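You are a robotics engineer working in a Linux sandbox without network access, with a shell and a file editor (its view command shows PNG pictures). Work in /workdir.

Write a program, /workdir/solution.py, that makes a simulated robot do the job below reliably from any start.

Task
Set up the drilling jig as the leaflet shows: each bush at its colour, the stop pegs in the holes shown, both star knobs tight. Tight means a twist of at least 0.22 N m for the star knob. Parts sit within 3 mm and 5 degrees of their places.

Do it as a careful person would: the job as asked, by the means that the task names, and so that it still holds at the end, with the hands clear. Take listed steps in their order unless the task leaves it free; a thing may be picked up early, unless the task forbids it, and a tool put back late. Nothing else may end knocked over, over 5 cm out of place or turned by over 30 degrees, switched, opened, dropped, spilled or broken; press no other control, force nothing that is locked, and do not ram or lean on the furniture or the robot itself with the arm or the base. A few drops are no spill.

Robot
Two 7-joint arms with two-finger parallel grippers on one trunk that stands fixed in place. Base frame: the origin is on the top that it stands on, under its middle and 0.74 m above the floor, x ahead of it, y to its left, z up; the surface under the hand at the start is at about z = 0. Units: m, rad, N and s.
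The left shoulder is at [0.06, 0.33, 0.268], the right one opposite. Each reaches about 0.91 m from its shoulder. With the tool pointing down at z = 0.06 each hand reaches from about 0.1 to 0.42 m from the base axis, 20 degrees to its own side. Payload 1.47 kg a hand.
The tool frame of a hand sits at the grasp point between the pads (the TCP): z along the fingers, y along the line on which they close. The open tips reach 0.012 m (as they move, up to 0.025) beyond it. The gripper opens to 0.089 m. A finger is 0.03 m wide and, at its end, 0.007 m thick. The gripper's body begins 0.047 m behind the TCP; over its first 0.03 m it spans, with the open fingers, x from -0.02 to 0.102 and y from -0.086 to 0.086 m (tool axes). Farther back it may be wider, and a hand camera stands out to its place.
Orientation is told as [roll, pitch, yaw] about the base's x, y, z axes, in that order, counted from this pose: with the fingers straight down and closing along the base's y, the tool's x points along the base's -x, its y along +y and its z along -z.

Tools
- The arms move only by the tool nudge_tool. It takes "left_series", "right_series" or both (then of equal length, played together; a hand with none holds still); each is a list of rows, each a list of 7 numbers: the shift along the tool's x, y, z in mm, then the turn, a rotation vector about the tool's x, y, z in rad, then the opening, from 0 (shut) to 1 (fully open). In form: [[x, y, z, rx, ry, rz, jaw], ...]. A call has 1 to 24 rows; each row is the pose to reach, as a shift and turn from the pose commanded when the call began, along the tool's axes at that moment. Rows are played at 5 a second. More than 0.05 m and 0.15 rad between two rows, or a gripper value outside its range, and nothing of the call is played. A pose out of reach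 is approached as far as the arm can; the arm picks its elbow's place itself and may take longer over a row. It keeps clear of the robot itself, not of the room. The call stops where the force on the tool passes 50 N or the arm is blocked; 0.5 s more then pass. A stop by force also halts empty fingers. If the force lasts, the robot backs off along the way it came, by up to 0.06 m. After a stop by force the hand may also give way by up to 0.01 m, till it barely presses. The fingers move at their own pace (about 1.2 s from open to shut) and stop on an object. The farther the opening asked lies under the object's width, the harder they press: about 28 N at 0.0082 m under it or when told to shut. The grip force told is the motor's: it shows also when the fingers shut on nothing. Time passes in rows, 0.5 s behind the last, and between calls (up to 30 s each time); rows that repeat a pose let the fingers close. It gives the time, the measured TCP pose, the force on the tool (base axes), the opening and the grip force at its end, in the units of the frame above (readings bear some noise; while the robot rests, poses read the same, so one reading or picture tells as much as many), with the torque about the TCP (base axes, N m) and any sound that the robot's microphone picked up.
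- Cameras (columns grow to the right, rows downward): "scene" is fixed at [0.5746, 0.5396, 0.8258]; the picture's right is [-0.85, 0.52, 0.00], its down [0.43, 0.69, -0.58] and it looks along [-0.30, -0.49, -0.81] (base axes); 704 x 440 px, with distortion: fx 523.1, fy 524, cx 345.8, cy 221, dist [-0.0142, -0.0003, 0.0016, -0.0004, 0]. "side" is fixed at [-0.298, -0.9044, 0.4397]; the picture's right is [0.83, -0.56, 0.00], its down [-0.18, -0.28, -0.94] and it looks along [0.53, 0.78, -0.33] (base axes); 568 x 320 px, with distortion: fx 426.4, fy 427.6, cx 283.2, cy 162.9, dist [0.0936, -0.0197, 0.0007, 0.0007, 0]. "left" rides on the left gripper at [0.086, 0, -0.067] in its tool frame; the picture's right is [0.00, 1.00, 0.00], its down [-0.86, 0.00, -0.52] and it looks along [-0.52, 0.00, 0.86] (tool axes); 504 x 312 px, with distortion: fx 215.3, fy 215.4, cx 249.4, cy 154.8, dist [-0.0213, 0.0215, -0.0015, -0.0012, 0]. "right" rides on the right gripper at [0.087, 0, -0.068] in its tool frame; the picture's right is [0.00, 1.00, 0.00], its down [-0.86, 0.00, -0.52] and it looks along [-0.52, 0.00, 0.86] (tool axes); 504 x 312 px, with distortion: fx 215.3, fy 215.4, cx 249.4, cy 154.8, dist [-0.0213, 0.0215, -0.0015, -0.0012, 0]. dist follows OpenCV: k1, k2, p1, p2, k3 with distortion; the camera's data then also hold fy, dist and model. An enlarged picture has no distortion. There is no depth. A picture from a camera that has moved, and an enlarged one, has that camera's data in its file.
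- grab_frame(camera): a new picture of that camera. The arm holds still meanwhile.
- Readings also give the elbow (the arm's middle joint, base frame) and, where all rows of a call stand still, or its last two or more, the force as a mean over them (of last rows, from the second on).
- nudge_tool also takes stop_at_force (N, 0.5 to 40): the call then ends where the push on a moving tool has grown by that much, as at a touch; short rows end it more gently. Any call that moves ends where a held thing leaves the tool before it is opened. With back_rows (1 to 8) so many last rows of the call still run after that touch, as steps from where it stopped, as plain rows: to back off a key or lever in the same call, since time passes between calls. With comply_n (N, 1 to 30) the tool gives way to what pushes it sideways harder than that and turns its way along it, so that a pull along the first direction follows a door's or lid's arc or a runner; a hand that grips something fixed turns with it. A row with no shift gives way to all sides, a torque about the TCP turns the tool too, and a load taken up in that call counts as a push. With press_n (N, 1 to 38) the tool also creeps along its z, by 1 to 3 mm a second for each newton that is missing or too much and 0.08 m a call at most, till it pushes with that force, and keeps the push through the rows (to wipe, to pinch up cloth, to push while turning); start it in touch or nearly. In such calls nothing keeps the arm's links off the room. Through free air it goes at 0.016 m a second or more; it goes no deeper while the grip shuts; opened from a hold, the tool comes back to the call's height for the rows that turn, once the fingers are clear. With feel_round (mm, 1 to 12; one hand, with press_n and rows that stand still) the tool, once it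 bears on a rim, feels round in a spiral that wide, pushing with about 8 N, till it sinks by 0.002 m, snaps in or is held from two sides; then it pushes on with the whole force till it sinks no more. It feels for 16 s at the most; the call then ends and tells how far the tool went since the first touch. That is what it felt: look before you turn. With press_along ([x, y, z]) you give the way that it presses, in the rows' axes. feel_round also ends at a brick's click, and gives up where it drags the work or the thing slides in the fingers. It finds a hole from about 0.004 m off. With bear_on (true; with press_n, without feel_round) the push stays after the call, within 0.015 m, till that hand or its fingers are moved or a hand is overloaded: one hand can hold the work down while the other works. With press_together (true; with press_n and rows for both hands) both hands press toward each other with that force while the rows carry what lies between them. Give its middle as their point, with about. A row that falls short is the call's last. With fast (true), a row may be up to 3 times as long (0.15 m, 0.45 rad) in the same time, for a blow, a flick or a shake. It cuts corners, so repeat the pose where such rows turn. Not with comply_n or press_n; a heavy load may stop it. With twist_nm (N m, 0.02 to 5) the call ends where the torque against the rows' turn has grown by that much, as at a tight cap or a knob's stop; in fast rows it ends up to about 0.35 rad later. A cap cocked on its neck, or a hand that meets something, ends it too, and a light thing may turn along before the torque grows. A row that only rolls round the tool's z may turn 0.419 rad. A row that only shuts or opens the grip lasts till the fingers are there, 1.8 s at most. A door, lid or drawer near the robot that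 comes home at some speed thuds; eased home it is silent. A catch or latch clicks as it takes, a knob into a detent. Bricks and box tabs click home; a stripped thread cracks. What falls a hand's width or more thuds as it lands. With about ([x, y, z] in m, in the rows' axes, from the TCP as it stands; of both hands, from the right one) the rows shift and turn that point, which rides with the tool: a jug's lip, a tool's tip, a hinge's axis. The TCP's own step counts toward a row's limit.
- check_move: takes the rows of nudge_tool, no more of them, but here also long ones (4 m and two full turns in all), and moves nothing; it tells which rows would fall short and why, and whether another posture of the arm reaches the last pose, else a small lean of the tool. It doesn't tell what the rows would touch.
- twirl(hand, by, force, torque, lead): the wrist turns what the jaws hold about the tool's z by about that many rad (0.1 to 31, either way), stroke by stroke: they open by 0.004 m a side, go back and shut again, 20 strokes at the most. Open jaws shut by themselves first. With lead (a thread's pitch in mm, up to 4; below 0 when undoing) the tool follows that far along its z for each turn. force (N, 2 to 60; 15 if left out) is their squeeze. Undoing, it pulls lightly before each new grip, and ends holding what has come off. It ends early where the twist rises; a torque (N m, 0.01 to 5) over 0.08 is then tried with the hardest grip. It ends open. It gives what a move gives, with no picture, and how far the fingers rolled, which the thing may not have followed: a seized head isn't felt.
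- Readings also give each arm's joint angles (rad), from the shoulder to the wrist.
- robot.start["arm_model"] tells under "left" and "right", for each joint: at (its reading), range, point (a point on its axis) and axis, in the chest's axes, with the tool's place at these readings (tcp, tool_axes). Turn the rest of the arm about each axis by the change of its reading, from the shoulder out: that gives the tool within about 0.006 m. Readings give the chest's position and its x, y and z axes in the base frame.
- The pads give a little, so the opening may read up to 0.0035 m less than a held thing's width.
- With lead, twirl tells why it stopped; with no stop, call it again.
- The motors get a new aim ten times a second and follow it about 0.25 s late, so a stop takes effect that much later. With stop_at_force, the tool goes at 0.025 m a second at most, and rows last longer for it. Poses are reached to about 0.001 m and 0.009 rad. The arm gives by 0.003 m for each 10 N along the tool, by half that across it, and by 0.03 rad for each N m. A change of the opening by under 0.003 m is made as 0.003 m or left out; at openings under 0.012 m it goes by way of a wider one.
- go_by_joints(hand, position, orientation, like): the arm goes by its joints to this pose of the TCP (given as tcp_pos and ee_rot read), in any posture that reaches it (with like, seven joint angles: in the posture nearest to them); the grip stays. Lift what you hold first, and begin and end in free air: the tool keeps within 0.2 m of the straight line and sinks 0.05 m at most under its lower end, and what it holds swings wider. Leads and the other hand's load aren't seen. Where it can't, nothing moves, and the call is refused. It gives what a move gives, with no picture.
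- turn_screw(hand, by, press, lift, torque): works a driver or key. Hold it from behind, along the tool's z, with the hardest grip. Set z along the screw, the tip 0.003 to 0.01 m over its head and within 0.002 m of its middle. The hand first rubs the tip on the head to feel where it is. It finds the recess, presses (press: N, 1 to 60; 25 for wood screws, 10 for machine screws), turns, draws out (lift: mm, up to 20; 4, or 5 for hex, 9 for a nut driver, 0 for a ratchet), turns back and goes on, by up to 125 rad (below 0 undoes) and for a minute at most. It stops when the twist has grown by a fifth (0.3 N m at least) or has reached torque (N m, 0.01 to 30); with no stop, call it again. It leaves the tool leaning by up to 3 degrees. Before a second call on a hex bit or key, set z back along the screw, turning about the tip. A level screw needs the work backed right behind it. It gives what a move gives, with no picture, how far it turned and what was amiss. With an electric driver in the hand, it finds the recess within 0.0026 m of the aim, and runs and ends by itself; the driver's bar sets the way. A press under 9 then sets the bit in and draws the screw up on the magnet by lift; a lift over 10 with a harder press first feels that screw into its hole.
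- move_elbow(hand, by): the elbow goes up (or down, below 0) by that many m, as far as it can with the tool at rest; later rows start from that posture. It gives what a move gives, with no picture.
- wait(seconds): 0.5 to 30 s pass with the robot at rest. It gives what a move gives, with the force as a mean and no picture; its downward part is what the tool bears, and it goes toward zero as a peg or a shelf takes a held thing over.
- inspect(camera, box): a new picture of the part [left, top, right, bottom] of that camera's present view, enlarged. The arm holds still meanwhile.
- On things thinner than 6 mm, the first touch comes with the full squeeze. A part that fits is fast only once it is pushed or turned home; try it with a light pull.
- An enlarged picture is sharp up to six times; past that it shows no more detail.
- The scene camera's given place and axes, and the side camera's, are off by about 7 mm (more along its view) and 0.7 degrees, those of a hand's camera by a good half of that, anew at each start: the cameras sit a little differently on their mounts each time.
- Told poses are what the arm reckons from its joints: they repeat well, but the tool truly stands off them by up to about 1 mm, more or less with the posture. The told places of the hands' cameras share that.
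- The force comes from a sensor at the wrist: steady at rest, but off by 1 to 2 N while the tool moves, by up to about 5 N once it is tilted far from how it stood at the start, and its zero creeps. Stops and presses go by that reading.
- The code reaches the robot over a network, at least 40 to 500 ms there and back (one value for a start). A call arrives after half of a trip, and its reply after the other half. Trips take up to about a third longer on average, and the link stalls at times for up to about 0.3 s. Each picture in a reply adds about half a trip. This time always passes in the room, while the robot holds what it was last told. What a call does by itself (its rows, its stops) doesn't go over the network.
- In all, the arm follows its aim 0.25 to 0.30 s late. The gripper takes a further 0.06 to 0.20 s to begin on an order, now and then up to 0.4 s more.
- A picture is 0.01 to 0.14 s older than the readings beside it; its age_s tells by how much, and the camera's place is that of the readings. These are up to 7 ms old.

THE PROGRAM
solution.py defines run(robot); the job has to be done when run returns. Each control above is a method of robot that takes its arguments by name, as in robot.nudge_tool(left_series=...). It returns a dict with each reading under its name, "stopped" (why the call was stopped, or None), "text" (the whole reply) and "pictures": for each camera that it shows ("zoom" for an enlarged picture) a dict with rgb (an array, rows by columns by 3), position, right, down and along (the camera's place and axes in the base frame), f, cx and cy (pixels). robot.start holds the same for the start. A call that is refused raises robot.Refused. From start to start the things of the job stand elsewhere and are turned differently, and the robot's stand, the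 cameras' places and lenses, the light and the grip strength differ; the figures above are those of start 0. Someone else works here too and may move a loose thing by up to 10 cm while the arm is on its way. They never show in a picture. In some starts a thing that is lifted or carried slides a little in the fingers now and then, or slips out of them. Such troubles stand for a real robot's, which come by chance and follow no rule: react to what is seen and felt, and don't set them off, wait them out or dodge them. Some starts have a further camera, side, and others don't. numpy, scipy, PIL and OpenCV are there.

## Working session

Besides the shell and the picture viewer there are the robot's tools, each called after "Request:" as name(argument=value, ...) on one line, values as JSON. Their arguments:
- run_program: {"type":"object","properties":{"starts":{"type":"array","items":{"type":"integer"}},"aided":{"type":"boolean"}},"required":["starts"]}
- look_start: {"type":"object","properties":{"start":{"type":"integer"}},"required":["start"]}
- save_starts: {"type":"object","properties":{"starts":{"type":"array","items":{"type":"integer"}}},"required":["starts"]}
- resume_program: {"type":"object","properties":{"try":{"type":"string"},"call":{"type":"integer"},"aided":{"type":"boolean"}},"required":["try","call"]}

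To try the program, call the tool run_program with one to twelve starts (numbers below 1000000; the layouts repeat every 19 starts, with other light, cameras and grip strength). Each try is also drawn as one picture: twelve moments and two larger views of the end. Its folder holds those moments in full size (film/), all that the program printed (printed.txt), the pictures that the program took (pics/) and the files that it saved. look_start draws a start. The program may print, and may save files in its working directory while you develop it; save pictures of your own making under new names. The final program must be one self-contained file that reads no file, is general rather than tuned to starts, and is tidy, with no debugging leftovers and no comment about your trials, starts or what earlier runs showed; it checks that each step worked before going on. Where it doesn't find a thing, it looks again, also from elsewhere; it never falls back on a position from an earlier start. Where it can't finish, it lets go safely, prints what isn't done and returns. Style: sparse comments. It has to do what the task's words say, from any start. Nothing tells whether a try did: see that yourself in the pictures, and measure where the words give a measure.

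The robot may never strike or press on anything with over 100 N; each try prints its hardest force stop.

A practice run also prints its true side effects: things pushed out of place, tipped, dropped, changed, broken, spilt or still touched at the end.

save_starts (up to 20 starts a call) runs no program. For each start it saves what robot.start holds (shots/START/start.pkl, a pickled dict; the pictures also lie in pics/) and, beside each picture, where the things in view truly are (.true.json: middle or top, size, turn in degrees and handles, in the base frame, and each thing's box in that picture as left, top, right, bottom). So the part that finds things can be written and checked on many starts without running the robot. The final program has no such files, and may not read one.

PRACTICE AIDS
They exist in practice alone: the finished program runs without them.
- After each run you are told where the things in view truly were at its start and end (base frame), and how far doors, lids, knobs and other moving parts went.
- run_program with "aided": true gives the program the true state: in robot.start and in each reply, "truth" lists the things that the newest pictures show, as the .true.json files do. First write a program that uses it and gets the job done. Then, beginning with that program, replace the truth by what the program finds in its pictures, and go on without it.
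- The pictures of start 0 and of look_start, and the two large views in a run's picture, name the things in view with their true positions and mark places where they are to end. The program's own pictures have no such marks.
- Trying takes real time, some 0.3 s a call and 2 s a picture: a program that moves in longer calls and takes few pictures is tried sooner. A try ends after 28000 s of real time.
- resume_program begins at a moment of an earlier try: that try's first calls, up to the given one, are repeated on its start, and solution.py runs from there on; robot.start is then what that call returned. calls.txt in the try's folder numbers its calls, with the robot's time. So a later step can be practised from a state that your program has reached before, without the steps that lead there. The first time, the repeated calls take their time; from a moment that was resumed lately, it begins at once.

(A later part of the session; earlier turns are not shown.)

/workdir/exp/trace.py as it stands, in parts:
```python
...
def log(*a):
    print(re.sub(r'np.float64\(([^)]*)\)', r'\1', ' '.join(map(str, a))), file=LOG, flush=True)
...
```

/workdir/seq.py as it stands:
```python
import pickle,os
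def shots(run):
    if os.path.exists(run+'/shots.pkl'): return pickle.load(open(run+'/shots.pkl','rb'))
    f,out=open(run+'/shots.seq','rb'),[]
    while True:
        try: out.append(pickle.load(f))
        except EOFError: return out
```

```bash
cd /workdir && for s in 3 22 41 60; do echo == $s; grep "^TRIAL" runs/023_start$s/log.txt | sort -s -k2,3n | cut -c7-190 | sed 's/(the readings.*//; s/the force on the tool passed its limit//; s/the commanded.*//'; done; grep -h "limit at [0-9][0-9][0-9] N" -B4 runs/023_start*/log.txt | cut -c1-220
```

```text
== 3
0 0 touch 24.7 pressed 24.7 (0.6 N) closed 25.5 [0.  0.1 3.1] gap 23.7 -> 23.7 None
0 20 touch 24.4 pressed 24.4 (0.6 N) closed 25.5 [-0.6 -0.2  3.7] gap 23.3 -> 19.6 stopped in row 3 (left hand): the held thing left the tool; 
0 0 touch 24.5 pressed 24.5 (1.7 N) closed 28.8 [1.6 1.4 3.5] gap 15.2 -> 0.0 stopped in row 1 (left hand): the held thing left the tool; 
0 20 touch 24.5 pressed 24.5 (0.8 N) closed 26.2 [-7.4 -2.9 21.5] gap 21.1 -> 20.0 stopped in row 1 (left hand): the held thing left the tool; 
0 0 touch 24.5 pressed 24.5 (0.3 N) closed 25.4 [-0.1  0.1  3.2] gap 23.7 -> 23.7 None
0 20 touch 24.6 pressed 24.6 (0.2 N) closed 27.9 [1.1 0.4 1.5] gap 17.8 -> 19.6 stopped in row 1 (left hand): the held thing left the tool; 
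0 0 touch 24.5 pressed 24.5 (0.5 N) closed 26.5 [0.2 0.1 0.2] gap 0.0 -> 0.0 None
0 20 touch 24.6 pressed 24.6 (0.0 N) closed 25.4 [-1.2 -0.3  4. ] gap 24.1 -> 19.6 stopped in row 1 (left hand): the held thing left the tool; 
0 0 touch 24.7 pressed 24.7 (0.1 N) closed 25.4 [-0.3 -1.   3.2] gap 21.8 -> 21.8 None
0 20 touch 24.6 pressed 24.6 (0.0 N) closed 25.5 [-1.  -0.9  4.4] gap 23.7 -> 16.3 stopped in row 2 (left hand):  at 53 N 
5 20 touch 24.6 pressed 24.3 (17.4 N) closed 25.5 [-3.5 -1.2 18.2] gap 23.7 -> 23.7 None
5 13 touch 24.6 pressed 24.2 (17.0 N) closed 25.6 [-0.9 -1.   5. ] gap 23.7 -> 23.7 None
5 20 touch 24.5 pressed 24.0 (14.4 N) closed 25.3 [-4.6 -5.  19.8] gap 22.6 -> 22.6 None
5 13 touch 24.4 pressed 24.2 (16.9 N) closed 25.4 [-3.7 -1.5 18.5] gap 23.7 -> 12.9 stopped in row 4 (left hand): the held thing left the tool; 
5 20 touch 24.6 pressed 23.8 (8.9 N) closed 25.3 [-4.6 -2.1 18.7] gap 22.6 -> 22.6 None
5 13 touch 24.4 pressed 23.5 (16.4 N) closed 25.3 [-3.1 -2.3 19. ] gap 23.3 -> 12.6 stopped in row 3 (left hand): the held thing left the tool; 
5 20 touch 24.5 pressed 23.9 (11.3 N) closed 25.2 [-1.6 -3.9 17.7] gap 23.3 -> 23.3 None
5 13 touch 24.5 pressed 24.2 (17.3 N) closed 25.5 [-3.3 -1.8 18.4] gap 24.1 -> 24.1 None
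5 20 touch 24.5 pressed 23.9 (11.4 N) closed 25.2 [-3.6 -2.8 19.5] gap 23.3 -> 23.3 None
5 13 touch 24.6 pressed 24.4 (17.0 N) closed 25.3 [-3.9 -1.7 17.7] gap 24.1 -> 24.1 None
10 20 touch 24.5 pressed 24.5 (0.2 N) closed 25.4 [ 0.6 -0.7  4. ] gap 24.1 -> 19.6 stopped in row 2 (left hand): the held thing left the tool; 
10 13 touch 24.7 pressed 24.2 (32.2 N) closed 25.4 [ 0.3  0.2 -0.2] gap 24.1 -> 24.1 None
10 20 touch 24.6 pressed 24.6 (-0.2 N) closed 25.1 [-0.6 -0.3  3.5] gap 21.8 -> 21.8 None
10 13 touch 24.7 pressed 24.3 (31.8 N) closed 25.5 [0.2 0.8 1.9] gap 22.6 -> 22.6 None
10 20 touch 24.7 pressed 25.0 (1.8 N) closed 25.7 [-1.  -0.6  4.8] gap 22.9 -> 19.6 stopped in row 2 (left hand): the held thing left the tool; 
10 13 touch 24.6 pressed 24.5 (33.4 N) closed 25.2 [-6.5 -7.6 34.2] gap 22.6 -> 22.6 None
10 20 touch 24.5 pressed 24.4 (28.2 N) closed 25.4 [-7.4 -2.7 33.7] gap 21.8 -> 21.8 None
10 13 touch 24.5 pressed 24.4 (34.4 N) closed 27.8 [-2.5 -2.  14. ] gap 12.9 -> 12.6 None
10 20 touch 24.3 pressed 24.6 (0.1 N) closed 25.4 [-0.8 -0.9  4.3] gap 24.1 -> 19.6 stopped in row 2 (left hand): the held thing left the tool; 
10 13 touch 24.4 pressed 24.6 (32.3 N) closed 25.2 [-6.1 -5.2 32.2] gap 22.6 -> 22.6 None
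16 13 touch 24.5 pressed 24.1 (0.0 N) closed 25.6 [-0.2  0.1  3.6] gap 22.9 -> 12.9 stopped in row 1 (left hand): the held thing left the tool; 
16 13 touch 24.2 pressed 24.8 (4.4 N) closed 25.5 [-1.1  1.1  6.4] gap 23.7 -> 13.3 None
16 13 touch 24.6 pressed 24.8 (4.2 N) closed 28.1 [-0.5 -0.5  1.6] gap 12.6 -> 12.6 None
16 13 touch 24.7 pressed 24.2 (1.6 N) closed 25.4 [-0.8  0.1  5.3] gap 21.8 -> 21.8 None
16 13 touch 24.4 pressed 24.6 (-0.3 N) closed 25.5 [-0.2 -0.8  2.7] gap 23.7 -> 13.3 stopped in row 3 (left hand): the held thing left the tool; 
== 22
0 0 touch 24.9 pressed 24.9 (0.0 N) closed 25.9 [-1.   0.2  2.7] gap 23.7 -> 23.7 None
0 20 touch 25.1 pressed 25.1 (-0.1 N) closed 25.8 [-0.9 -0.2  2.8] gap 22.7 -> 22.7 None
0 0 touch 24.8 pressed 24.8 (0.5 N) closed 25.8 [0.  0.5 3.2] gap 22.4 -> 0.0 stopped in row 2 (left hand): the held thing left the tool; 
0 20 touch 25.1 pressed 25.1 (-0.2 N) closed 25.8 [-0.9 -0.4  3.3] gap 23.1 -> 23.1 None
0 0 touch 24.9 pressed 24.9 (0.2 N) closed 26.0 [0.3 1.  3.2] gap 24.1 -> 24.1 None
0 20 touch 24.8 pressed 24.8 (-0.1 N) closed 26.1 [-1.6 -0.5  3.9] gap 24.1 -> 20.0 stopped in row 1 (left hand): the held thing left the tool; 
0 0 touch 25.0 pressed 25.0 (0.2 N) closed 27.5 [-1.1 -0.9  6. ] gap 0.0 -> 0.0 None
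0 20 touch 25.0 pressed 25.0 (-0.1 N) closed 26.0 [-1.  -0.4  3.9] gap 24.1 -> 20.0 stopped in row 2 (left hand): the held thing left the tool; 
0 0 touch 24.7 pressed 24.7 (0.2 N) closed 25.7 [0.5 0.9 1.9] gap 22.4 -> 22.4 None
0 20 touch 24.8 pressed 24.8 (0.9 N) closed 26.2 [-1.3  1.3  3.4] gap 23.7 -> 19.6 stopped in row 2 (left hand): the held thing left the tool; 
5 20 touch 24.8 pressed 25.0 (13.2 N) closed 25.6 [-2.2 -4.7 17.5] gap 23.1 -> 23.1 None
5 13 touch 24.8 pressed 23.2 (10.8 N) closed 25.8 [-2.8 -2.2 17.8] gap 24.1 -> 24.1 None
5 20 touch 24.9 pressed 24.6 (11.2 N) closed 25.5 [-2.9 -0.8 17.3] gap 23.7 -> 23.7 None
5 13 touch 25.0 pressed 24.7 (16.9 N) closed 26.1 [-4.3 -0.6 17.8] gap 24.1 -> 24.1 None
5 20 touch 25.1 pressed 24.2 (12.6 N) closed 25.8 [-3.3 -2.3 17.7] gap 22.0 -> 22.0 None
5 13 touch 24.9 pressed 24.6 (14.9 N) closed 25.9 [-2.5 -1.3 19.3] gap 22.0 -> 22.0 None
5 20 touch 24.8 pressed 22.5 (6.1 N) closed 25.9 [-2.8 -1.6 18.2] gap 24.1 -> 24.1 None
5 13 touch 24.9 pressed 24.6 (17.1 N) closed 26.0 [-4.7 -0.6 17.6] gap 24.1 -> 24.1 None
5 20 touch 25.1 pressed 24.5 (12.7 N) closed 25.7 [-2.6 -2.9 18.2] gap 23.1 -> 23.1 None
5 13 touch 24.9 pressed 24.6 (16.9 N) closed 26.1 [-3.  -2.1 18.5] gap 24.1 -> 24.1 None
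10 20 touch 24.8 pressed 25.0 (-0.1 N) closed 26.1 [0.3 1.  3.7] gap 23.7 -> 20.4 stopped in row 2 (left hand): the held thing left the tool; 
10 13 touch 25.0 pressed 24.1 (34.4 N) closed 25.5 [-7.6 -3.2 33.4] gap 23.7 -> 23.7 None
10 20 touch 25.0 pressed 24.8 (2.2 N) closed 26.0 [0.2 0.  4.4] gap 23.7 -> 20.0 stopped in row 2 (left hand): the held thing left the tool; 
10 13 touch 25.1 pressed 23.1 (25.2 N) closed 25.7 [-9.  -5.  35.3] gap 24.1 -> 24.1 None
10 20 touch 25.1 pressed 24.5 (1.2 N) closed 25.7 [-0.2 -0.3  0.3] gap 22.0 -> 22.0 None
10 13 touch 24.9 pressed 24.8 (33.2 N) closed 25.8 [-8.  -4.7 32. ] gap 22.4 -> 22.4 None
10 20 touch 24.9 pressed 25.2 (34.6 N) closed 25.8 [-2.4 -1.7  7.5] gap 22.0 -> 22.0 None
10 13 touch 24.8 pressed 23.3 (28.6 N) closed 25.9 [-1.4 -0.8  4.3] gap 24.1 -> 24.1 None
10 20 touch 25.0 pressed 23.8 (27.3 N) closed 25.8 [0.  0.6 0.5] gap 24.1 -> 20.0 stopped in row 2 (left hand): the held thing left the tool; 
10 13 touch 25.0 pressed 23.8 (30.7 N) closed 25.9 [-8.7 -2.8 34. ] gap 22.7 -> 12.3 stopped in row 2 (left hand):  at 72 N 
16 13 touch 25.0 pressed 24.9 (3.5 N) closed 25.9 [0.2 1.8 5.3] gap 24.1 -> 24.1 None
16 13 touch 25.1 pressed 25.3 (1.1 N) closed 25.8 [-1.  -0.4  4.1] gap 22.4 -> 22.4 None
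16 13 touch 24.7 pressed 24.7 (-0.3 N) closed 26.0 [0.  0.4 3. ] gap 23.1 -> 12.7 stopped in row 2 (left hand): the held thing left the tool; 
16 13 touch 25.2 pressed 25.2 (1.1 N) closed 25.9 [-1.1  0.1  3.6] gap 22.0 -> 22.0 None
16 13 touch 24.9 pressed 21.3 (3.9 N) closed 26.9 [-5.  -2.1 23.3] gap 10.0 -> 12.7 stopped in row 2 (left hand): the held thing left the tool; 
== 41
0 0 touch 24.4 pressed 24.4 (0.6 N) closed 25.2 [-0.3  0.4  3.2] gap 23.6 -> 23.6 None
0 20 touch 24.6 pressed 24.6 (0.4 N) closed 27.7 [-2.9  0.4 10. ] gap 18.4 -> 20.0 stopped in row 1 (left hand): the held thing left the tool; 
0 0 touch 24.6 pressed 24.6 (0.9 N) closed 25.7 [-0.6 -0.6  4. ] gap 23.2 -> 0.0 None
0 20 touch 24.6 pressed 24.6 (1.8 N) closed 25.3 [-0.6 -0.5  4.4] gap 22.0 -> 22.0 None
0 0 touch 24.5 pressed 24.5 (0.6 N) closed 25.5 [ 0.4 -0.9  2.9] gap 24.0 -> 24.0 None
0 20 touch 24.5 pressed 24.5 (0.4 N) closed 27.8 [-1.1  0.3  2.8] gap 16.4 -> 20.4 None
0 0 touch 24.7 pressed 24.7 (0.1 N) closed 25.7 [-1.5 -0.2  4.5] gap 23.6 -> 23.6 None
0 20 touch 24.5 pressed 24.5 (0.0 N) closed 25.3 [-0.2  0.8  2.7] gap 22.4 -> 22.4 None
0 0 touch 24.4 pressed 24.4 (0.6 N) closed 26.9 [-2.   0.1  8.4] gap 0.0 -> 0.0 stopped in row 2 (left hand): the held thing left the tool; 
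0 20 touch 24.6 pressed 24.6 (0.7 N) closed 28.0 [-0.5  0.5  0.6] gap 20.0 -> 20.0 None
5 20 touch 24.4 pressed 23.5 (11.8 N) closed 25.3 [-2.2 -4.9 18.7] gap 23.6 -> 23.6 None
5 13 touch 24.3 pressed 23.8 (13.4 N) closed 25.3 [-3.2 -2.7 19.3] gap 23.2 -> 13.2 stopped in row 2 (left hand):  at 50 N 
5 20 touch 24.6 pressed 24.1 (16.8 N) closed 25.0 [-2.5 -2.2 18.5] gap 24.0 -> 24.0 None
5 13 touch 24.5 pressed 22.9 (13.6 N) closed 25.2 [-4.8 -1.7 20.4] gap 23.6 -> 23.6 None
5 20 touch 24.5 pressed 23.2 (14.6 N) closed 25.3 [-2.6 -1.8 17.1] gap 24.0 -> 24.0 None
5 13 touch 24.6 pressed 22.6 (10.5 N) closed 25.3 [-5.9 -1.9 18.7] gap 24.0 -> 24.0 None
5 20 touch 24.6 pressed 24.1 (16.6 N) closed 25.2 [-4.1 -2.5 19.7] gap 22.0 -> 22.0 None
5 13 touch 24.4 pressed 24.6 (14.9 N) closed 25.3 [-6.9  1.9 18.8] gap 23.6 -> 23.6 None
5 20 touch 24.5 pressed 23.7 (11.7 N) closed 25.5 [-0.5 -0.5  2.2] gap 23.6 -> 23.6 None
5 13 touch 24.5 pressed 23.8 (14.9 N) closed 25.4 [-5.6 -1.7 20.4] gap 23.6 -> 23.6 None
10 20 touch 24.5 pressed 24.6 (0.6 N) closed 25.5 [0.3 0.5 3.4] gap 24.0 -> 20.4 stopped in row 2 (left hand): the held thing left the tool; 
10 13 touch 24.6 pressed 23.6 (26.6 N) closed 25.4 [-8.   3.1 28.9] gap 23.6 -> 13.2 None
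10 20 touch 24.6 pressed 24.5 (2.4 N) closed 25.5 [ 0.3 -0.2  4.1] gap 24.0 -> 19.6 stopped in row 2 (left hand): the held thing left the tool; 
10 13 touch 24.6 pressed 24.2 (33.0 N) closed 25.2 [-9.1 -5.  35.3] gap 23.2 -> 12.8 stopped in row 3 (left hand): the held thing left the tool; 
10 20 touch 24.4 pressed 24.0 (31.5 N) closed 24.9 [-1.1  0.7  2.2] gap 29.6 -> 20.4 stopped in row 2 (left hand): the held thing left the tool; 
10 13 touch 24.5 pressed 22.8 (31.2 N) closed 25.6 [-0.6 -0.4  1.8] gap 24.0 -> 24.0 None
10 20 touch 24.6 pressed 22.6 (24.9 N) closed 25.2 [-9.5 -2.7 34.8] gap 23.2 -> 23.2 None
10 13 touch 24.5 pressed 23.4 (30.5 N) closed 25.7 [-0.6  0.3  0.7] gap 23.6 -> 23.6 None
10 20 touch 24.5 pressed 24.2 (0.5 N) closed 25.4 [-1.2 -0.1  4.6] gap 23.6 -> 20.4 stopped in row 2 (left hand): the held thing left the tool; 
10 13 touch 24.4 pressed 24.0 (32.6 N) closed 25.5 [-9.  -9.  35.5] gap 22.4 -> 22.4 None
16 13 touch 24.5 pressed 23.5 (3.7 N) closed 27.4 [-1.5 -0.3 13. ] gap 12.8 -> 12.4 None
16 13 touch 24.4 pressed 24.3 (2.6 N) closed 25.4 [-1.2 -0.1  6.2] gap 23.2 -> 23.2 None
16 13 touch 24.7 pressed 24.7 (4.1 N) closed 25.5 [-0.1  0.5  6.7] gap 23.6 -> 13.2 None
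16 13 touch 24.4 pressed 13.1 (13.9 N) closed 14.9 [-1.5 -2.4 19.8] gap 44.0 -> 12.8 stopped in row 3 (left hand): the held thing left the tool; 
16 13 touch 24.4 pressed 24.6 (0.8 N) closed 25.4 [-1.4  0.3  6.5] gap 23.6 -> 23.6 None
== 60
0 0 touch 24.4 pressed 24.4 (0.3 N) closed 25.6 [-0.6 -0.8  3.7] gap 23.7 -> 23.7 None
0 20 touch 24.3 pressed 24.3 (1.1 N) closed 27.8 [0.1 0.  1.1] gap 15.5 -> 19.6 None
0 0 touch 24.4 pressed 24.4 (1.0 N) closed 26.7 [-0.1 -0.2  7.2] gap 0.0 -> 0.0 stopped in row 2 (left hand): the held thing left the tool; 
0 20 touch 24.4 pressed 24.4 (0.3 N) closed 25.2 [-1.2 -0.6  3.9] gap 23.7 -> 20.0 stopped in row 1 (left hand): the held thing left the tool; 
0 0 touch 24.3 pressed 24.3 (0.2 N) closed 25.4 [-0.5 -0.6  3. ] gap 23.9 -> 23.9 None
0 20 touch 24.3 pressed 24.3 (0.9 N) closed 25.2 [ 0.4 -0.7  3.6] gap 23.9 -> 19.6 stopped in row 2 (left hand): the held thing left the tool; 
0 0 touch 24.3 pressed 24.3 (0.3 N) closed 25.1 [-0.2 -0.2  2.7] gap 22.4 -> 22.4 None
0 20 touch 24.3 pressed 24.3 (0.5 N) closed 25.3 [ 0.6 -0.1  2.6] gap 22.4 -> 22.4 None
0 0 touch 24.4 pressed 24.4 (0.1 N) closed 25.2 [0.  1.  3.4] gap 23.7 -> 23.7 None
0 20 touch 24.2 pressed 24.2 (0.1 N) closed 25.6 [-0.6 -0.4  3.6] gap 23.2 -> 19.6 stopped in row 2 (left hand): the held thing left the tool; 
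5 20 touch 24.3 pressed 24.0 (16.8 N) closed 25.1 [-3.5 -2.  17.5] gap 23.9 -> 23.9 None
5 13 touch 24.3 pressed 24.0 (17.5 N) closed 25.1 [-4.1 -3.3 19.9] gap 22.8 -> 12.7 stopped in row 3 (left hand): the held thing left the tool; 
5 20 touch 24.2 pressed 24.1 (16.5 N) closed 25.1 [-2.  -2.2 17.2] gap 22.0 -> 22.0 None
5 13 touch 24.3 pressed 24.0 (16.6 N) closed 25.2 [-2.5 -4.4 17.4] gap 23.7 -> 12.5 stopped in row 3 (left hand): the held thing left the tool; 
5 20 touch 24.4 pressed 24.1 (16.7 N) closed 24.9 [-4.3 -4.3 18.8] gap 23.2 -> 23.2 None
5 13 touch 24.1 pressed 23.8 (9.8 N) closed 25.1 [-5.  -1.2 20. ] gap 23.2 -> 23.2 None
5 20 touch 24.2 pressed 23.8 (16.2 N) closed 25.0 [-4.8 -0.8 19. ] gap 22.0 -> 22.0 None
5 13 touch 24.2 pressed 23.9 (17.3 N) closed 25.3 [-4.8 -1.4 17.8] gap 23.9 -> 23.9 None
5 20 touch 24.2 pressed 24.0 (15.1 N) closed 25.1 [-4.7 -2.  18.7] gap 23.9 -> 23.9 None
5 13 touch 24.2 pressed 23.9 (13.7 N) closed 25.2 [-3.5 -2.7 18.3] gap 23.7 -> 23.7 None
10 20 touch 24.2 pressed 24.4 (31.7 N) closed 25.3 [ 0.4 -0.1  0.3] gap 23.7 -> 23.7 None
10 13 touch 24.2 pressed 23.8 (23.6 N) closed 25.5 [-0.3 -0.5 -0.2] gap 23.7 -> 23.7 None
10 20 touch 24.2 pressed 23.8 (0.1 N) closed 25.0 [-0.3 -0.6  3.8] gap 22.0 -> 22.0 None
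10 13 touch 24.2 pressed 23.8 (33.3 N) closed 25.3 [-10.1  -2.2  35.2] gap 23.2 -> 12.5 stopped in row 3 (left hand): the held thing left the tool; 
10 20 touch 24.2 pressed 24.3 (31.2 N) closed 25.1 [-4.8 -1.  32.1] gap 23.7 -> 23.7 None
10 13 touch 24.2 pressed 23.1 (33.2 N) closed 25.0 [-5.4 -6.9 33.6] gap 22.0 -> 22.0 None
10 20 touch 24.4 pressed 24.2 (33.0 N) closed 25.3 [-0.8 -0.6  3.1] gap 22.8 -> 22.8 None
10 13 touch 24.2 pressed 24.0 (34.0 N) closed 25.2 [-9.9 -2.8 34.1] gap 23.7 -> 13.6 stopped in row 4 (left hand): the held thing left the tool; 
10 20 touch 24.1 pressed 24.3 (34.4 N) closed 25.2 [-6.4 -2.8 33.4] gap 22.8 -> 22.8 None
10 13 touch 24.3 pressed 24.1 (33.9 N) closed 25.2 [-0.9  0.1  0.9] gap 23.7 -> 23.7 None
16 13 touch 24.2 pressed 24.7 (0.2 N) closed 25.2 [-0.6 -0.9  2.9] gap 23.9 -> 23.9 None
16 13 touch 24.4 pressed 24.2 (1.5 N) closed 25.5 [-0.5  0.   3.7] gap 23.2 -> 23.2 None
16 13 touch 24.3 pressed 23.2 (48.1 N) closed 27.1 [ 0.  -0.8 10.5] gap 12.7 -> 12.7 None
16 13 touch 24.2 pressed 13.7 (15.9 N) closed 14.2 [-5.2  1.2 20.3] gap 44.8 -> 13.2 stopped in row 3 (left hand): the held thing left the tool; 
16 13 touch 24.5 pressed 24.0 (5.2 N) closed 27.6 [-0.4  0.   1.4] gap 13.2 -> 13.2 None
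   #81 l nudge_tool 1.5s t=114.6 2  p [245.3 442.6  49.1] F [ 0.3 -0.2 -0.3] gap 24.1 
TRIAL 10 13 touch 24.7 pressed 24.2 (32.2 N) closed 25.4 [ 0.3  0.2 -0.2] gap 24.1 -> 24.1 None
   #82 l nudge_tool 1.2s t=115.4 1  p [249.4 440.4  59.5] F [ 0.2 -0.2 -0.1] gap 24.1 
   #83 l nudge_tool 3.4s t=117.4 4 {'stop_at_force': 3} p [249.5 440.1  26.8] F [0.3 0.1 0.1] gap 24.1 
   #84 l nudge_tool 0.8s t=118.3 2  p [249.2 440.5  26.8] F [ 0.2 -0.3 -0.1] gap 37.4 stopped in row 1 (left hand): the force on the tool passed its limit at 221 N (the readings are from after the stop) [=meas]
--
   #81 l nudge_tool 2.1s t=134.8 2  p [255.2 447.9  49. ] F [-0.2  0.1 -0.2] gap 23.7 
TRIAL 10 13 touch 24.2 pressed 23.8 (23.6 N) closed 25.5 [-0.3 -0.5 -0.2] gap 23.7 -> 23.7 None
   #82 l nudge_tool 1.8s t=135.9 1  p [249.7 440.6  58.8] F [-0.2  0.3  0. ] gap 23.7 
   #83 l nudge_tool 3.6s t=138.0 4 {'stop_at_force': 3} p [249.9 440.2  26.2] F [-0.3 -0.2  0.1] gap 23.7 
   #84 l nudge_tool 1.3s t=139.2 2  p [249.1 439.6  27.1] F [ 0.  -0.1 -0.3] gap 36.4 stopped in row 1 (left hand): the force on the tool passed its limit at 360 N (the readings are from after the stop) [=meas]
```

```bash
cd /workdir && python3 - <<'E'
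import re,collections
st=collections.defaultdict(list)
for s in (3,22,41,60):
    L=open(f'runs/023_start{s}/log.txt').read().split('\n')
    i=-1; cur=None; var=[(0, 0), (0, 20), (5, 20), (10, 20), (5, 13), (10, 13), (16, 13)]; k=0; phase=0
    for l in L:
        if "{'stop_at_force': 2}" in l: i+=1; k=0
        k+=1
        m=re.search(r'limit at (\d+) N',l)
        if m and l.startswith('   #') and i>=0: st[var[i%7]].append((k,int(m[1])))
for v,x in sorted(st.items()): print(v,sorted(x))
E
sed -n '/^   #7[4-9] /p;/^   #8[0-6] /p' runs/023_start60/log.txt | cut -c1-250;  grep -A1 -B7 "^TRIAL 5 20" runs/023_start60/log.txt | cut -c1-200 | head -30
```

```text
(0, 0) [(2, 81), (2, 84)]
(0, 20) [(2, 50), (2, 71), (3, 53)]
(5, 13) [(3, 55), (4, 50), (9, 50), (9, 50), (9, 60)]
(10, 13) [(3, 50), (3, 55), (3, 56), (3, 58), (3, 60), (3, 62), (3, 62), (3, 65), (4, 72), (9, 221), (9, 360)]
(10, 20) [(2, 50), (2, 50), (2, 50), (2, 53), (2, 54), (2, 54), (2, 56), (2, 56), (2, 57), (2, 60), (2, 62), (3, 50), (3, 54), (3, 56), (3, 58), (3, 65)]
(16, 13) [(2, 50), (2, 52), (2, 52), (2, 53), (2, 53), (2, 55), (2, 56), (2, 56), (2, 56), (2, 56), (2, 56), (2, 57), (2, 58), (2, 59), (2, 65), (2, 65), (2, 67)]
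   #74 l nudge_tool 0.9s t=122.2 2  p [250.3 440.1 100.1] F [ 0.2 -0.1  0. ] gap 37.9 
   #75 l nudge_tool 0.7s t=123.2 1  p [254.5 447.7  60.6] F [ 0.  -0.2  0.1] gap 37.9 
   #76 l nudge_tool 1.4s t=125.5 4 {'stop_at_force': 5} p [254.7 447.7  25.7] F [-0.1 -0.2  0.1] gap 37.9 
   #77 l nudge_tool 1.5s t=127.3 8 {'stop_at_force': 2} p [255.1 448.2  24.2] F [ 0.1 -0.1  0.1] gap 37.9 stopped in row 5 (left hand): touch [line]
   #78 l nudge_tool 2.0s t=130.2 4  p [256.1 449.7  23.8] F [-6.7 -1.6 23.6] gap 36.4 
   #79 l nudge_tool 1.5s t=131.7 2  p [256.4 450.2  25.5] F [-0.3 -0.5 -0.2] gap 23.7 stopped in row 1 (left hand): the force on the tool passed its limit at 60 N (the readings are from after the stop) [=meas]
   #80 l nudge_tool 3.1s t=133.5 3 {'stop_at_force': 35} p [255.2 447.8  49.1] F [ 0.   0.  -0.4] gap 23.7 
   #81 l nudge_tool 2.1s t=134.8 2  p [255.2 447.9  49. ] F [-0.2  0.1 -0.2] gap 23.7 
   #82 l nudge_tool 1.8s t=135.9 1  p [249.7 440.6  58.8] F [-0.2  0.3  0. ] gap 23.7 
   #83 l nudge_tool 3.6s t=138.0 4 {'stop_at_force': 3} p [249.9 440.2  26.2] F [-0.3 -0.2  0.1] gap 23.7 
   #84 l nudge_tool 1.3s t=139.2 2  p [249.1 439.6  27.1] F [ 0.  -0.1 -0.3] gap 36.4 stopped in row 1 (left hand): the force on the tool passed its limit at 360 N (the readings are from after the stop) [=meas]
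   #85 l nudge_tool 1.0s t=140.5 2  p [250.3 440.9 100.4] F [-0.1 -0.2 -0.3] gap 38.4 
   #38 l nudge_tool 1.2s t=62.9 5  p [248.2 439.7  60.7] F [-0.3  0.   0.1] gap 37.7 
   #39 l nudge_tool 1.4s t=65.1 4 {'stop_at_force': 5} p [247.9 439.3  26.6] F [ 0.  -0.1  0. ] gap 37.7 
   #40 l nudge_tool 2.1s t=67.3 8 {'stop_at_force': 2} p [248.4 439.4  24.3] F [ 0.  -0.3  0. ] gap 37.7 stopped in row 7 (left hand): touch [line]
   #41 l nudge_tool 0.9s t=68.6 2  p [248.5 439.4  24. ] F [-5.4 -4.1 16.8] gap 38.8 
   #42 l nudge_tool 2.4s t=70.9 2  p [250.5 440.3  25.1] F [-3.5 -2.  17.5] gap 23.9 
   #43 l nudge_tool 3.4s t=73.0 4 {'stop_at_force': 35} p [248.1 439.1  50.6] F [-0.2  0.3 -0.1] gap 23.9 
   #44 l nudge_tool 1.6s t=74.2 2  p [247.8 439.   50.3] F [-0.2  0.1  0. ] gap 23.9 
TRIAL 5 20 touch 24.3 pressed 24.0 (16.8 N) closed 25.1 [-3.5 -2.  17.5] gap 23.9 -> 23.9 None
   #45 l nudge_tool 2.5s t=76.1 5  p [249.1 439.1  59.7] F [-0.1 -0.3 -0.2] gap 23.9 
--
   #121 l nudge_tool 1.5s t=197.7 4  p [252.3 437.4  59.7] F [-0.2 -0.2  0. ] gap 37.9 
   #122 l nudge_tool 1.4s t=199.9 4 {'stop_at_force': 5} p [252.  437.6  25.6] F [-0.1 -0.2  0.1] gap 37.9 
   #123 l nudge_tool 1.1s t=201.7 8 {'stop_at_force': 2} p [251.9 437.5  24.2] F [-0.1 -0.3  0.5] gap 37.9 stopped in row 5 (left hand): touch [line]
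   #124 l nudge_tool 0.9s t=203.0 2  p [252.5 438.   24.1] F [-7.2  1.5 16.5] gap 38.8 
   #125 l nudge_tool 3.5s t=205.6 2  p [254.  438.4  25.1] F [-2.  -2.2 17.2] gap 22.0 
   #126 l nudge_tool 3.4s t=207.7 4 {'stop_at_force': 35} p [252.  437.1  50.2] F [ 0.  -0.3 -0.3] gap 22.0 
   #127 l nudge_tool 2.1s t=209.0 2  p [251.9 437.1  50. ] F [-0.1 -0.5 -0.4] gap 22.0 
TRIAL 5 20 touch 24.2 pressed 24.1 (16.5 N) closed 25.1 [-2.  -2.2 17.2] gap 22.0 -> 22.0 None
   #128 l nudge_tool 2.5s t=210.7 4  p [249.8 440.5  60.1] F [-0.4 -0.2 -0.4] gap 22.0 
--
   #204 l nudge_tool 1.1s t=332.7 5  p [250.8 444.4  59.7] F [-0.1 -0.4 -0.1] gap 37.7 
   #205 l nudge_tool 1.4s t=334.9 4 {'stop_at_force': 5} p [251.  443.7  26.3] F [ 0.  -0.1 -0.1] gap 37.7 
   #206 l nudge_tool 1.1s t=336.8 8 {'stop_at_force': 2} p [251.2 444.   24.4] F [ 0.   0.  -0.3] gap 37.7 stopped in row 5 (left hand): touch [line]
   #207 l nudge_tool 0.9s t=338.0 2  p [251.4 443.9  24.1] F [-5.3 -3.9 16.7] gap 38.4 
   #208 l nudge_tool 2.2s t=340.1 2  p [252.5 444.6  24.9] F [-4.3 -4.3 18.8] gap 23.2 
   #209 l nudge_tool 2.8s t=342.2 4 {'stop_at_force': 35} p [251.3 443.6  50.2] F [-0.1 -0.3 -0.3] gap 23.2 
   #210 l nudge_tool 1.8s t=343.5 2  p [251.3 443.6  50. ] F [-0.2 -0.2 -0.3] gap 23.2 
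TRIAL 5 20 touch 24.4 pressed 24.1 (16.7 N) closed 24.9 [-4.3 -4.3 18.8] gap 23.2 -> 23.2 None
   #211 l nudge_tool 3.1s t=345.9 5  p [250.  440.   59.7] F [-0.1  0.  -0.2] gap 23.2 
--
```

```bash
cd /workdir
python3 - <<'E'
from seq import shots
S=shots('runs/022_start168'); last={}
for i,s in enumerate(S):
    for t in s['truth'] or []:
        if t['name'] in('riser block','wide washer') and (t['centre'][2]>.03 or t['centre'][0]<.2):
            k=(t['name'],t['centre'][1]>.25); v=(tuple(round(x*1e3) for x in t['centre']),t['yaw'],t['tilt'])
            if last.get(k)!=v and i>60: print(i,s['tag'],s['call'],t['name'],v)
            last[k]=v
E
sed -n '/STEP knob (10, 100, 64.5) 6/,/STEP knob (10, -100/p' runs/022_start168/log.txt | grep -v "tried\|check_move" | cut -c1-200 | tail -48
```

```text
63 pick.note_hold 218 riser block ((191, 298, 15), -46.0, 0)
64 bring.has_slid 226 riser block ((364, 351, 134), 89.0, 0)
66 settle.find_in_seat 241 riser block ((365, 351, 33), 89.0, 0)
75 set_down.has_slid 289 riser block ((278, -140, 83), -54.0, 179)
78 bring.has_slid 313 riser block ((364, 150, 133), -90.0, 180)
79 bring.bring 314 riser block ((364, 149, 133), -90.0, 180)
80 settle.find_in_seat 328 riser block ((365, 150, 33), -90.0, 180)
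85 settle.find_in_seat 357 riser block ((365, 351, 33), 90.0, 0)
88 bring.has_slid 372 wide washer ((365, 350, 120), -143.0, 0)
90 settle.find_in_seat 387 wide washer ((365, 350, 63), -142.0, 0)
114 bring.has_slid 486 wide washer ((365, 150, 120), -109.0, 0)
116 settle.find_in_seat 502 wide washer ((365, 150, 63), -89.0, 0)
151 pick.look_again 662 wide washer ((365, 150, 63), -88.0, 0)
151 pick.look_again 662 wide washer ((366, 350, 63), -142.0, 0)
175 settle.find_in_seat 824 riser block ((365, 350, 33), 93.0, 0)
175 settle.find_in_seat 824 wide washer ((364, 150, 63), -93.0, 0)
175 settle.find_in_seat 824 wide washer ((365, 350, 63), -143.0, 0)
181 settle.find_in_seat 891 riser block ((365, 350, 33), 82.0, 0)
181 settle.find_in_seat 891 wide washer ((364, 150, 63), -97.0, 0)
181 settle.find_in_seat 891 wide washer ((144, 258, 11), 8.0, 90)
187 settle.find_in_seat 954 wide washer ((365, 150, 63), -97.0, 0)
   #618 r nudge_tool 2.5s t=975.2 7 {'stop_at_force': 4} p [309.1 251.9  55.4] F [-0.5  0.4 -0.1] gap 38.0 stopped in row 7 (right hand): touch [line]
>> set down [-0.123 -0.117  5.297]
   #619 r nudge_tool 0.8s t=976.2 2  p [309.2 251.5 115.3] F [ 0.   0.6 -0.8] gap 38.0 
TROUBLE there is no place to set the star knob down
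   #620 l wait 0.8s t=977.4 0 {'seconds': 0.7} p [199.7 330.2 560.2] F [ 0.  -0.5 -0.2] gap 63.2 
   #621 r wait 1.3s t=978.7 0 {'seconds': 0.7} p [309.1 252.2 115.6] F [ 0.   0.3 -0.7] gap 38.0 
   #622 r nudge_tool 1.0s t=979.7 2  p [309.1 252.1 115.6] F [ 0.   0.4 -0.6] gap 38.0 
   #623 r nudge_tool 3.9s t=983.4 8 {'stop_at_force': 25} p [309.2 252.4 191.2] F [-0.1  0.8 -0.9] gap 38.0 
STEP knob (10, 100, 64.5) 7
   #625 r nudge_tool 1.0s t=985.6 2  p [309.4 252.4 110.6] F [-0.3  1.  -0.6] gap 38.0 
   #627 r picture 148 set_down.has_slid zoom 3.6
held knob 0.61 [ 0.09  -0.019  0.084] [-0.315  0.109  0.315] across 0.12 along 0.0
   #628 r nudge_tool 3.0s t=988.6 6 {'stop_at_force': 4} p [308.5 252.5  54.9] F [-0.8  0.6  0.9] gap 38.0 
   #629 r nudge_tool 1.2s t=989.7 9 {'stop_at_force': 2.5} p [308.4 252.1  54.5] F [-0.7  0.4 -0.4] gap 38.0 stopped in row 3 (right hand): touch [line]
>> set down [-0.823  0.083  4.397]
   #630 r nudge_tool 1.4s t=990.9 2  p [309.  252.7 114.8] F [ 0.   0.8 -0.7] gap 38.0 
TROUBLE there is no place to set the star knob down
   #631 l wait 1.3s t=992.1 0 {'seconds': 0.7} p [199.7 330.2 560.2] F [-0.2 -0.6 -0.3] gap 63.2 
   #632 r wait 1.3s t=993.4 0 {'seconds': 0.7} p [308.9 252.4 115.1] F [-0.1  0.4 -0.7] gap 38.0 
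   #633 r nudge_tool 1.0s t=994.4 2  p [309.  252.4 115.1] F [ 0.1  0.6 -0.7] gap 38.0 
   #634 r nudge_tool 4.1s t=998.0 8 {'stop_at_force': 25} p [309.1 252.3 191. ] F [ 0.1  0.5 -0.7] gap 38.0 
STEP knob (10, 100, 64.5) 8
   #636 r nudge_tool 1.4s t=1000.7 2  p [309.1 252.  110.5] F [ 0.1  0.3 -0.8] gap 38.0 
   #638 r picture 149 set_down.has_slid zoom 3.6
held knob 0.67 [-0.181  0.152  0.995] [-0.092  0.34   0.123] across 0.56 along 0.86
   #639 r nudge_tool 3.1s t=1003.7 6 {'stop_at_force': 4} p [308.8 252.2  54.9] F [-0.9  0.6 -0.2] gap 37.6 
   #640 r nudge_tool 1.3s t=1004.9 9 {'stop_at_force': 2.5} p [308.7 252.1  54.8] F [-0.6  0.5 -0.4] gap 37.6 stopped in row 3 (right hand): touch [line]
>> set down [-0.523  0.083  4.697]
   #641 r nudge_tool 1.2s t=1005.9 2  p [308.9 252.1 114.3] F [-0.1  0.7 -1.2] gap 37.6 
TROUBLE there is no place to set the star knob down
   #642 l wait 1.3s t=1007.1 0 {'seconds': 0.7} p [199.7 330.2 560.2] F [-0.1 -0.6 -0.3] gap 63.2 
   #643 r wait 1.2s t=1008.4 0 {'seconds': 0.7} p [309.2 252.4 115. ] F [-0.3  0.8 -0.7] gap 37.6 
   #644 r nudge_tool 1.0s t=1009.4 2  p [309.2 252.4 115. ] F [-0.1  0.8 -1. ] gap 37.6 
   #645 r nudge_tool 4.1s t=1013.0 8 {'stop_at_force': 25} p [309.4 252.9 190.6] F [ 0.   0.8 -0.7] gap 37.6 
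RESULT FAILED knob the star knob could not be put in its place
   #647 r nudge_tool 1.1s t=1015.2 2  p [309.8 252.4 110.9] F [-0.2  0.7 -0.2] gap 37.6 
   #649 r picture 150 set_down.has_slid zoom 3.6
held knob 0.71 [-0.807  0.081  2.026] [-0.038  0.438  0.042] across 0.77 along 2.04
   #650 r nudge_tool 3.0s t=1018.1 6 {'stop_at_force': 4} p [308.2 253.   55.8] F [ 0.   0.5 -0.5] gap 37.6 
   #651 r nudge_tool 1.7s t=1019.7 8 {'stop_at_force': 2.5} p [308.  252.9  54. ] F [-0.2  0.6 -0.3] gap 37.6 stopped in row 5 (right hand): touch [line]
>> set down [-0.447 -0.038  1.936]
   #652 r nudge_tool 5.9s t=1021.0 2  p [309.1 253.   54.2] F [-0.5  0.9 -0.7] gap 41.6 
   #653 r nudge_tool 4.5s t=1022.8 4 {'stop_at_force': 6} p [296.3 253.3  82. ] F [ 0.2  0.5 -0.4] gap 41.6 
   #654 r nudge_tool 0.6s t=1023.7 1  p [281.1 252.7 118.9] F [ 0.1  0.5 -0.4] gap 41.6 
   #655 r nudge_tool 0.9s t=1025.1 2  p [281.  252.6 118.8] F [ 0.1  0.8 -0.5] gap 65.6 
   #656 r go_by_joints 1.6s t=1027.5 0  p [ 306.5 -159.7  339.8] F [ 0.4  0.7 -0.3] gap 65.6 q [ 0.6  -0.61  0.    2.26  0.    1.48 -0.11] 
   #657 r go_by_joints 1.2s t=1029.3 0  p [ 199.9 -330.1  559.8] F [ 0.2  0.6 -0.4] gap 65.6 q [ 0.   -0.7   0.    1.57 -0.    2.27  0.  ] 
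STEP knob (10, -100, 64.5) 0
```

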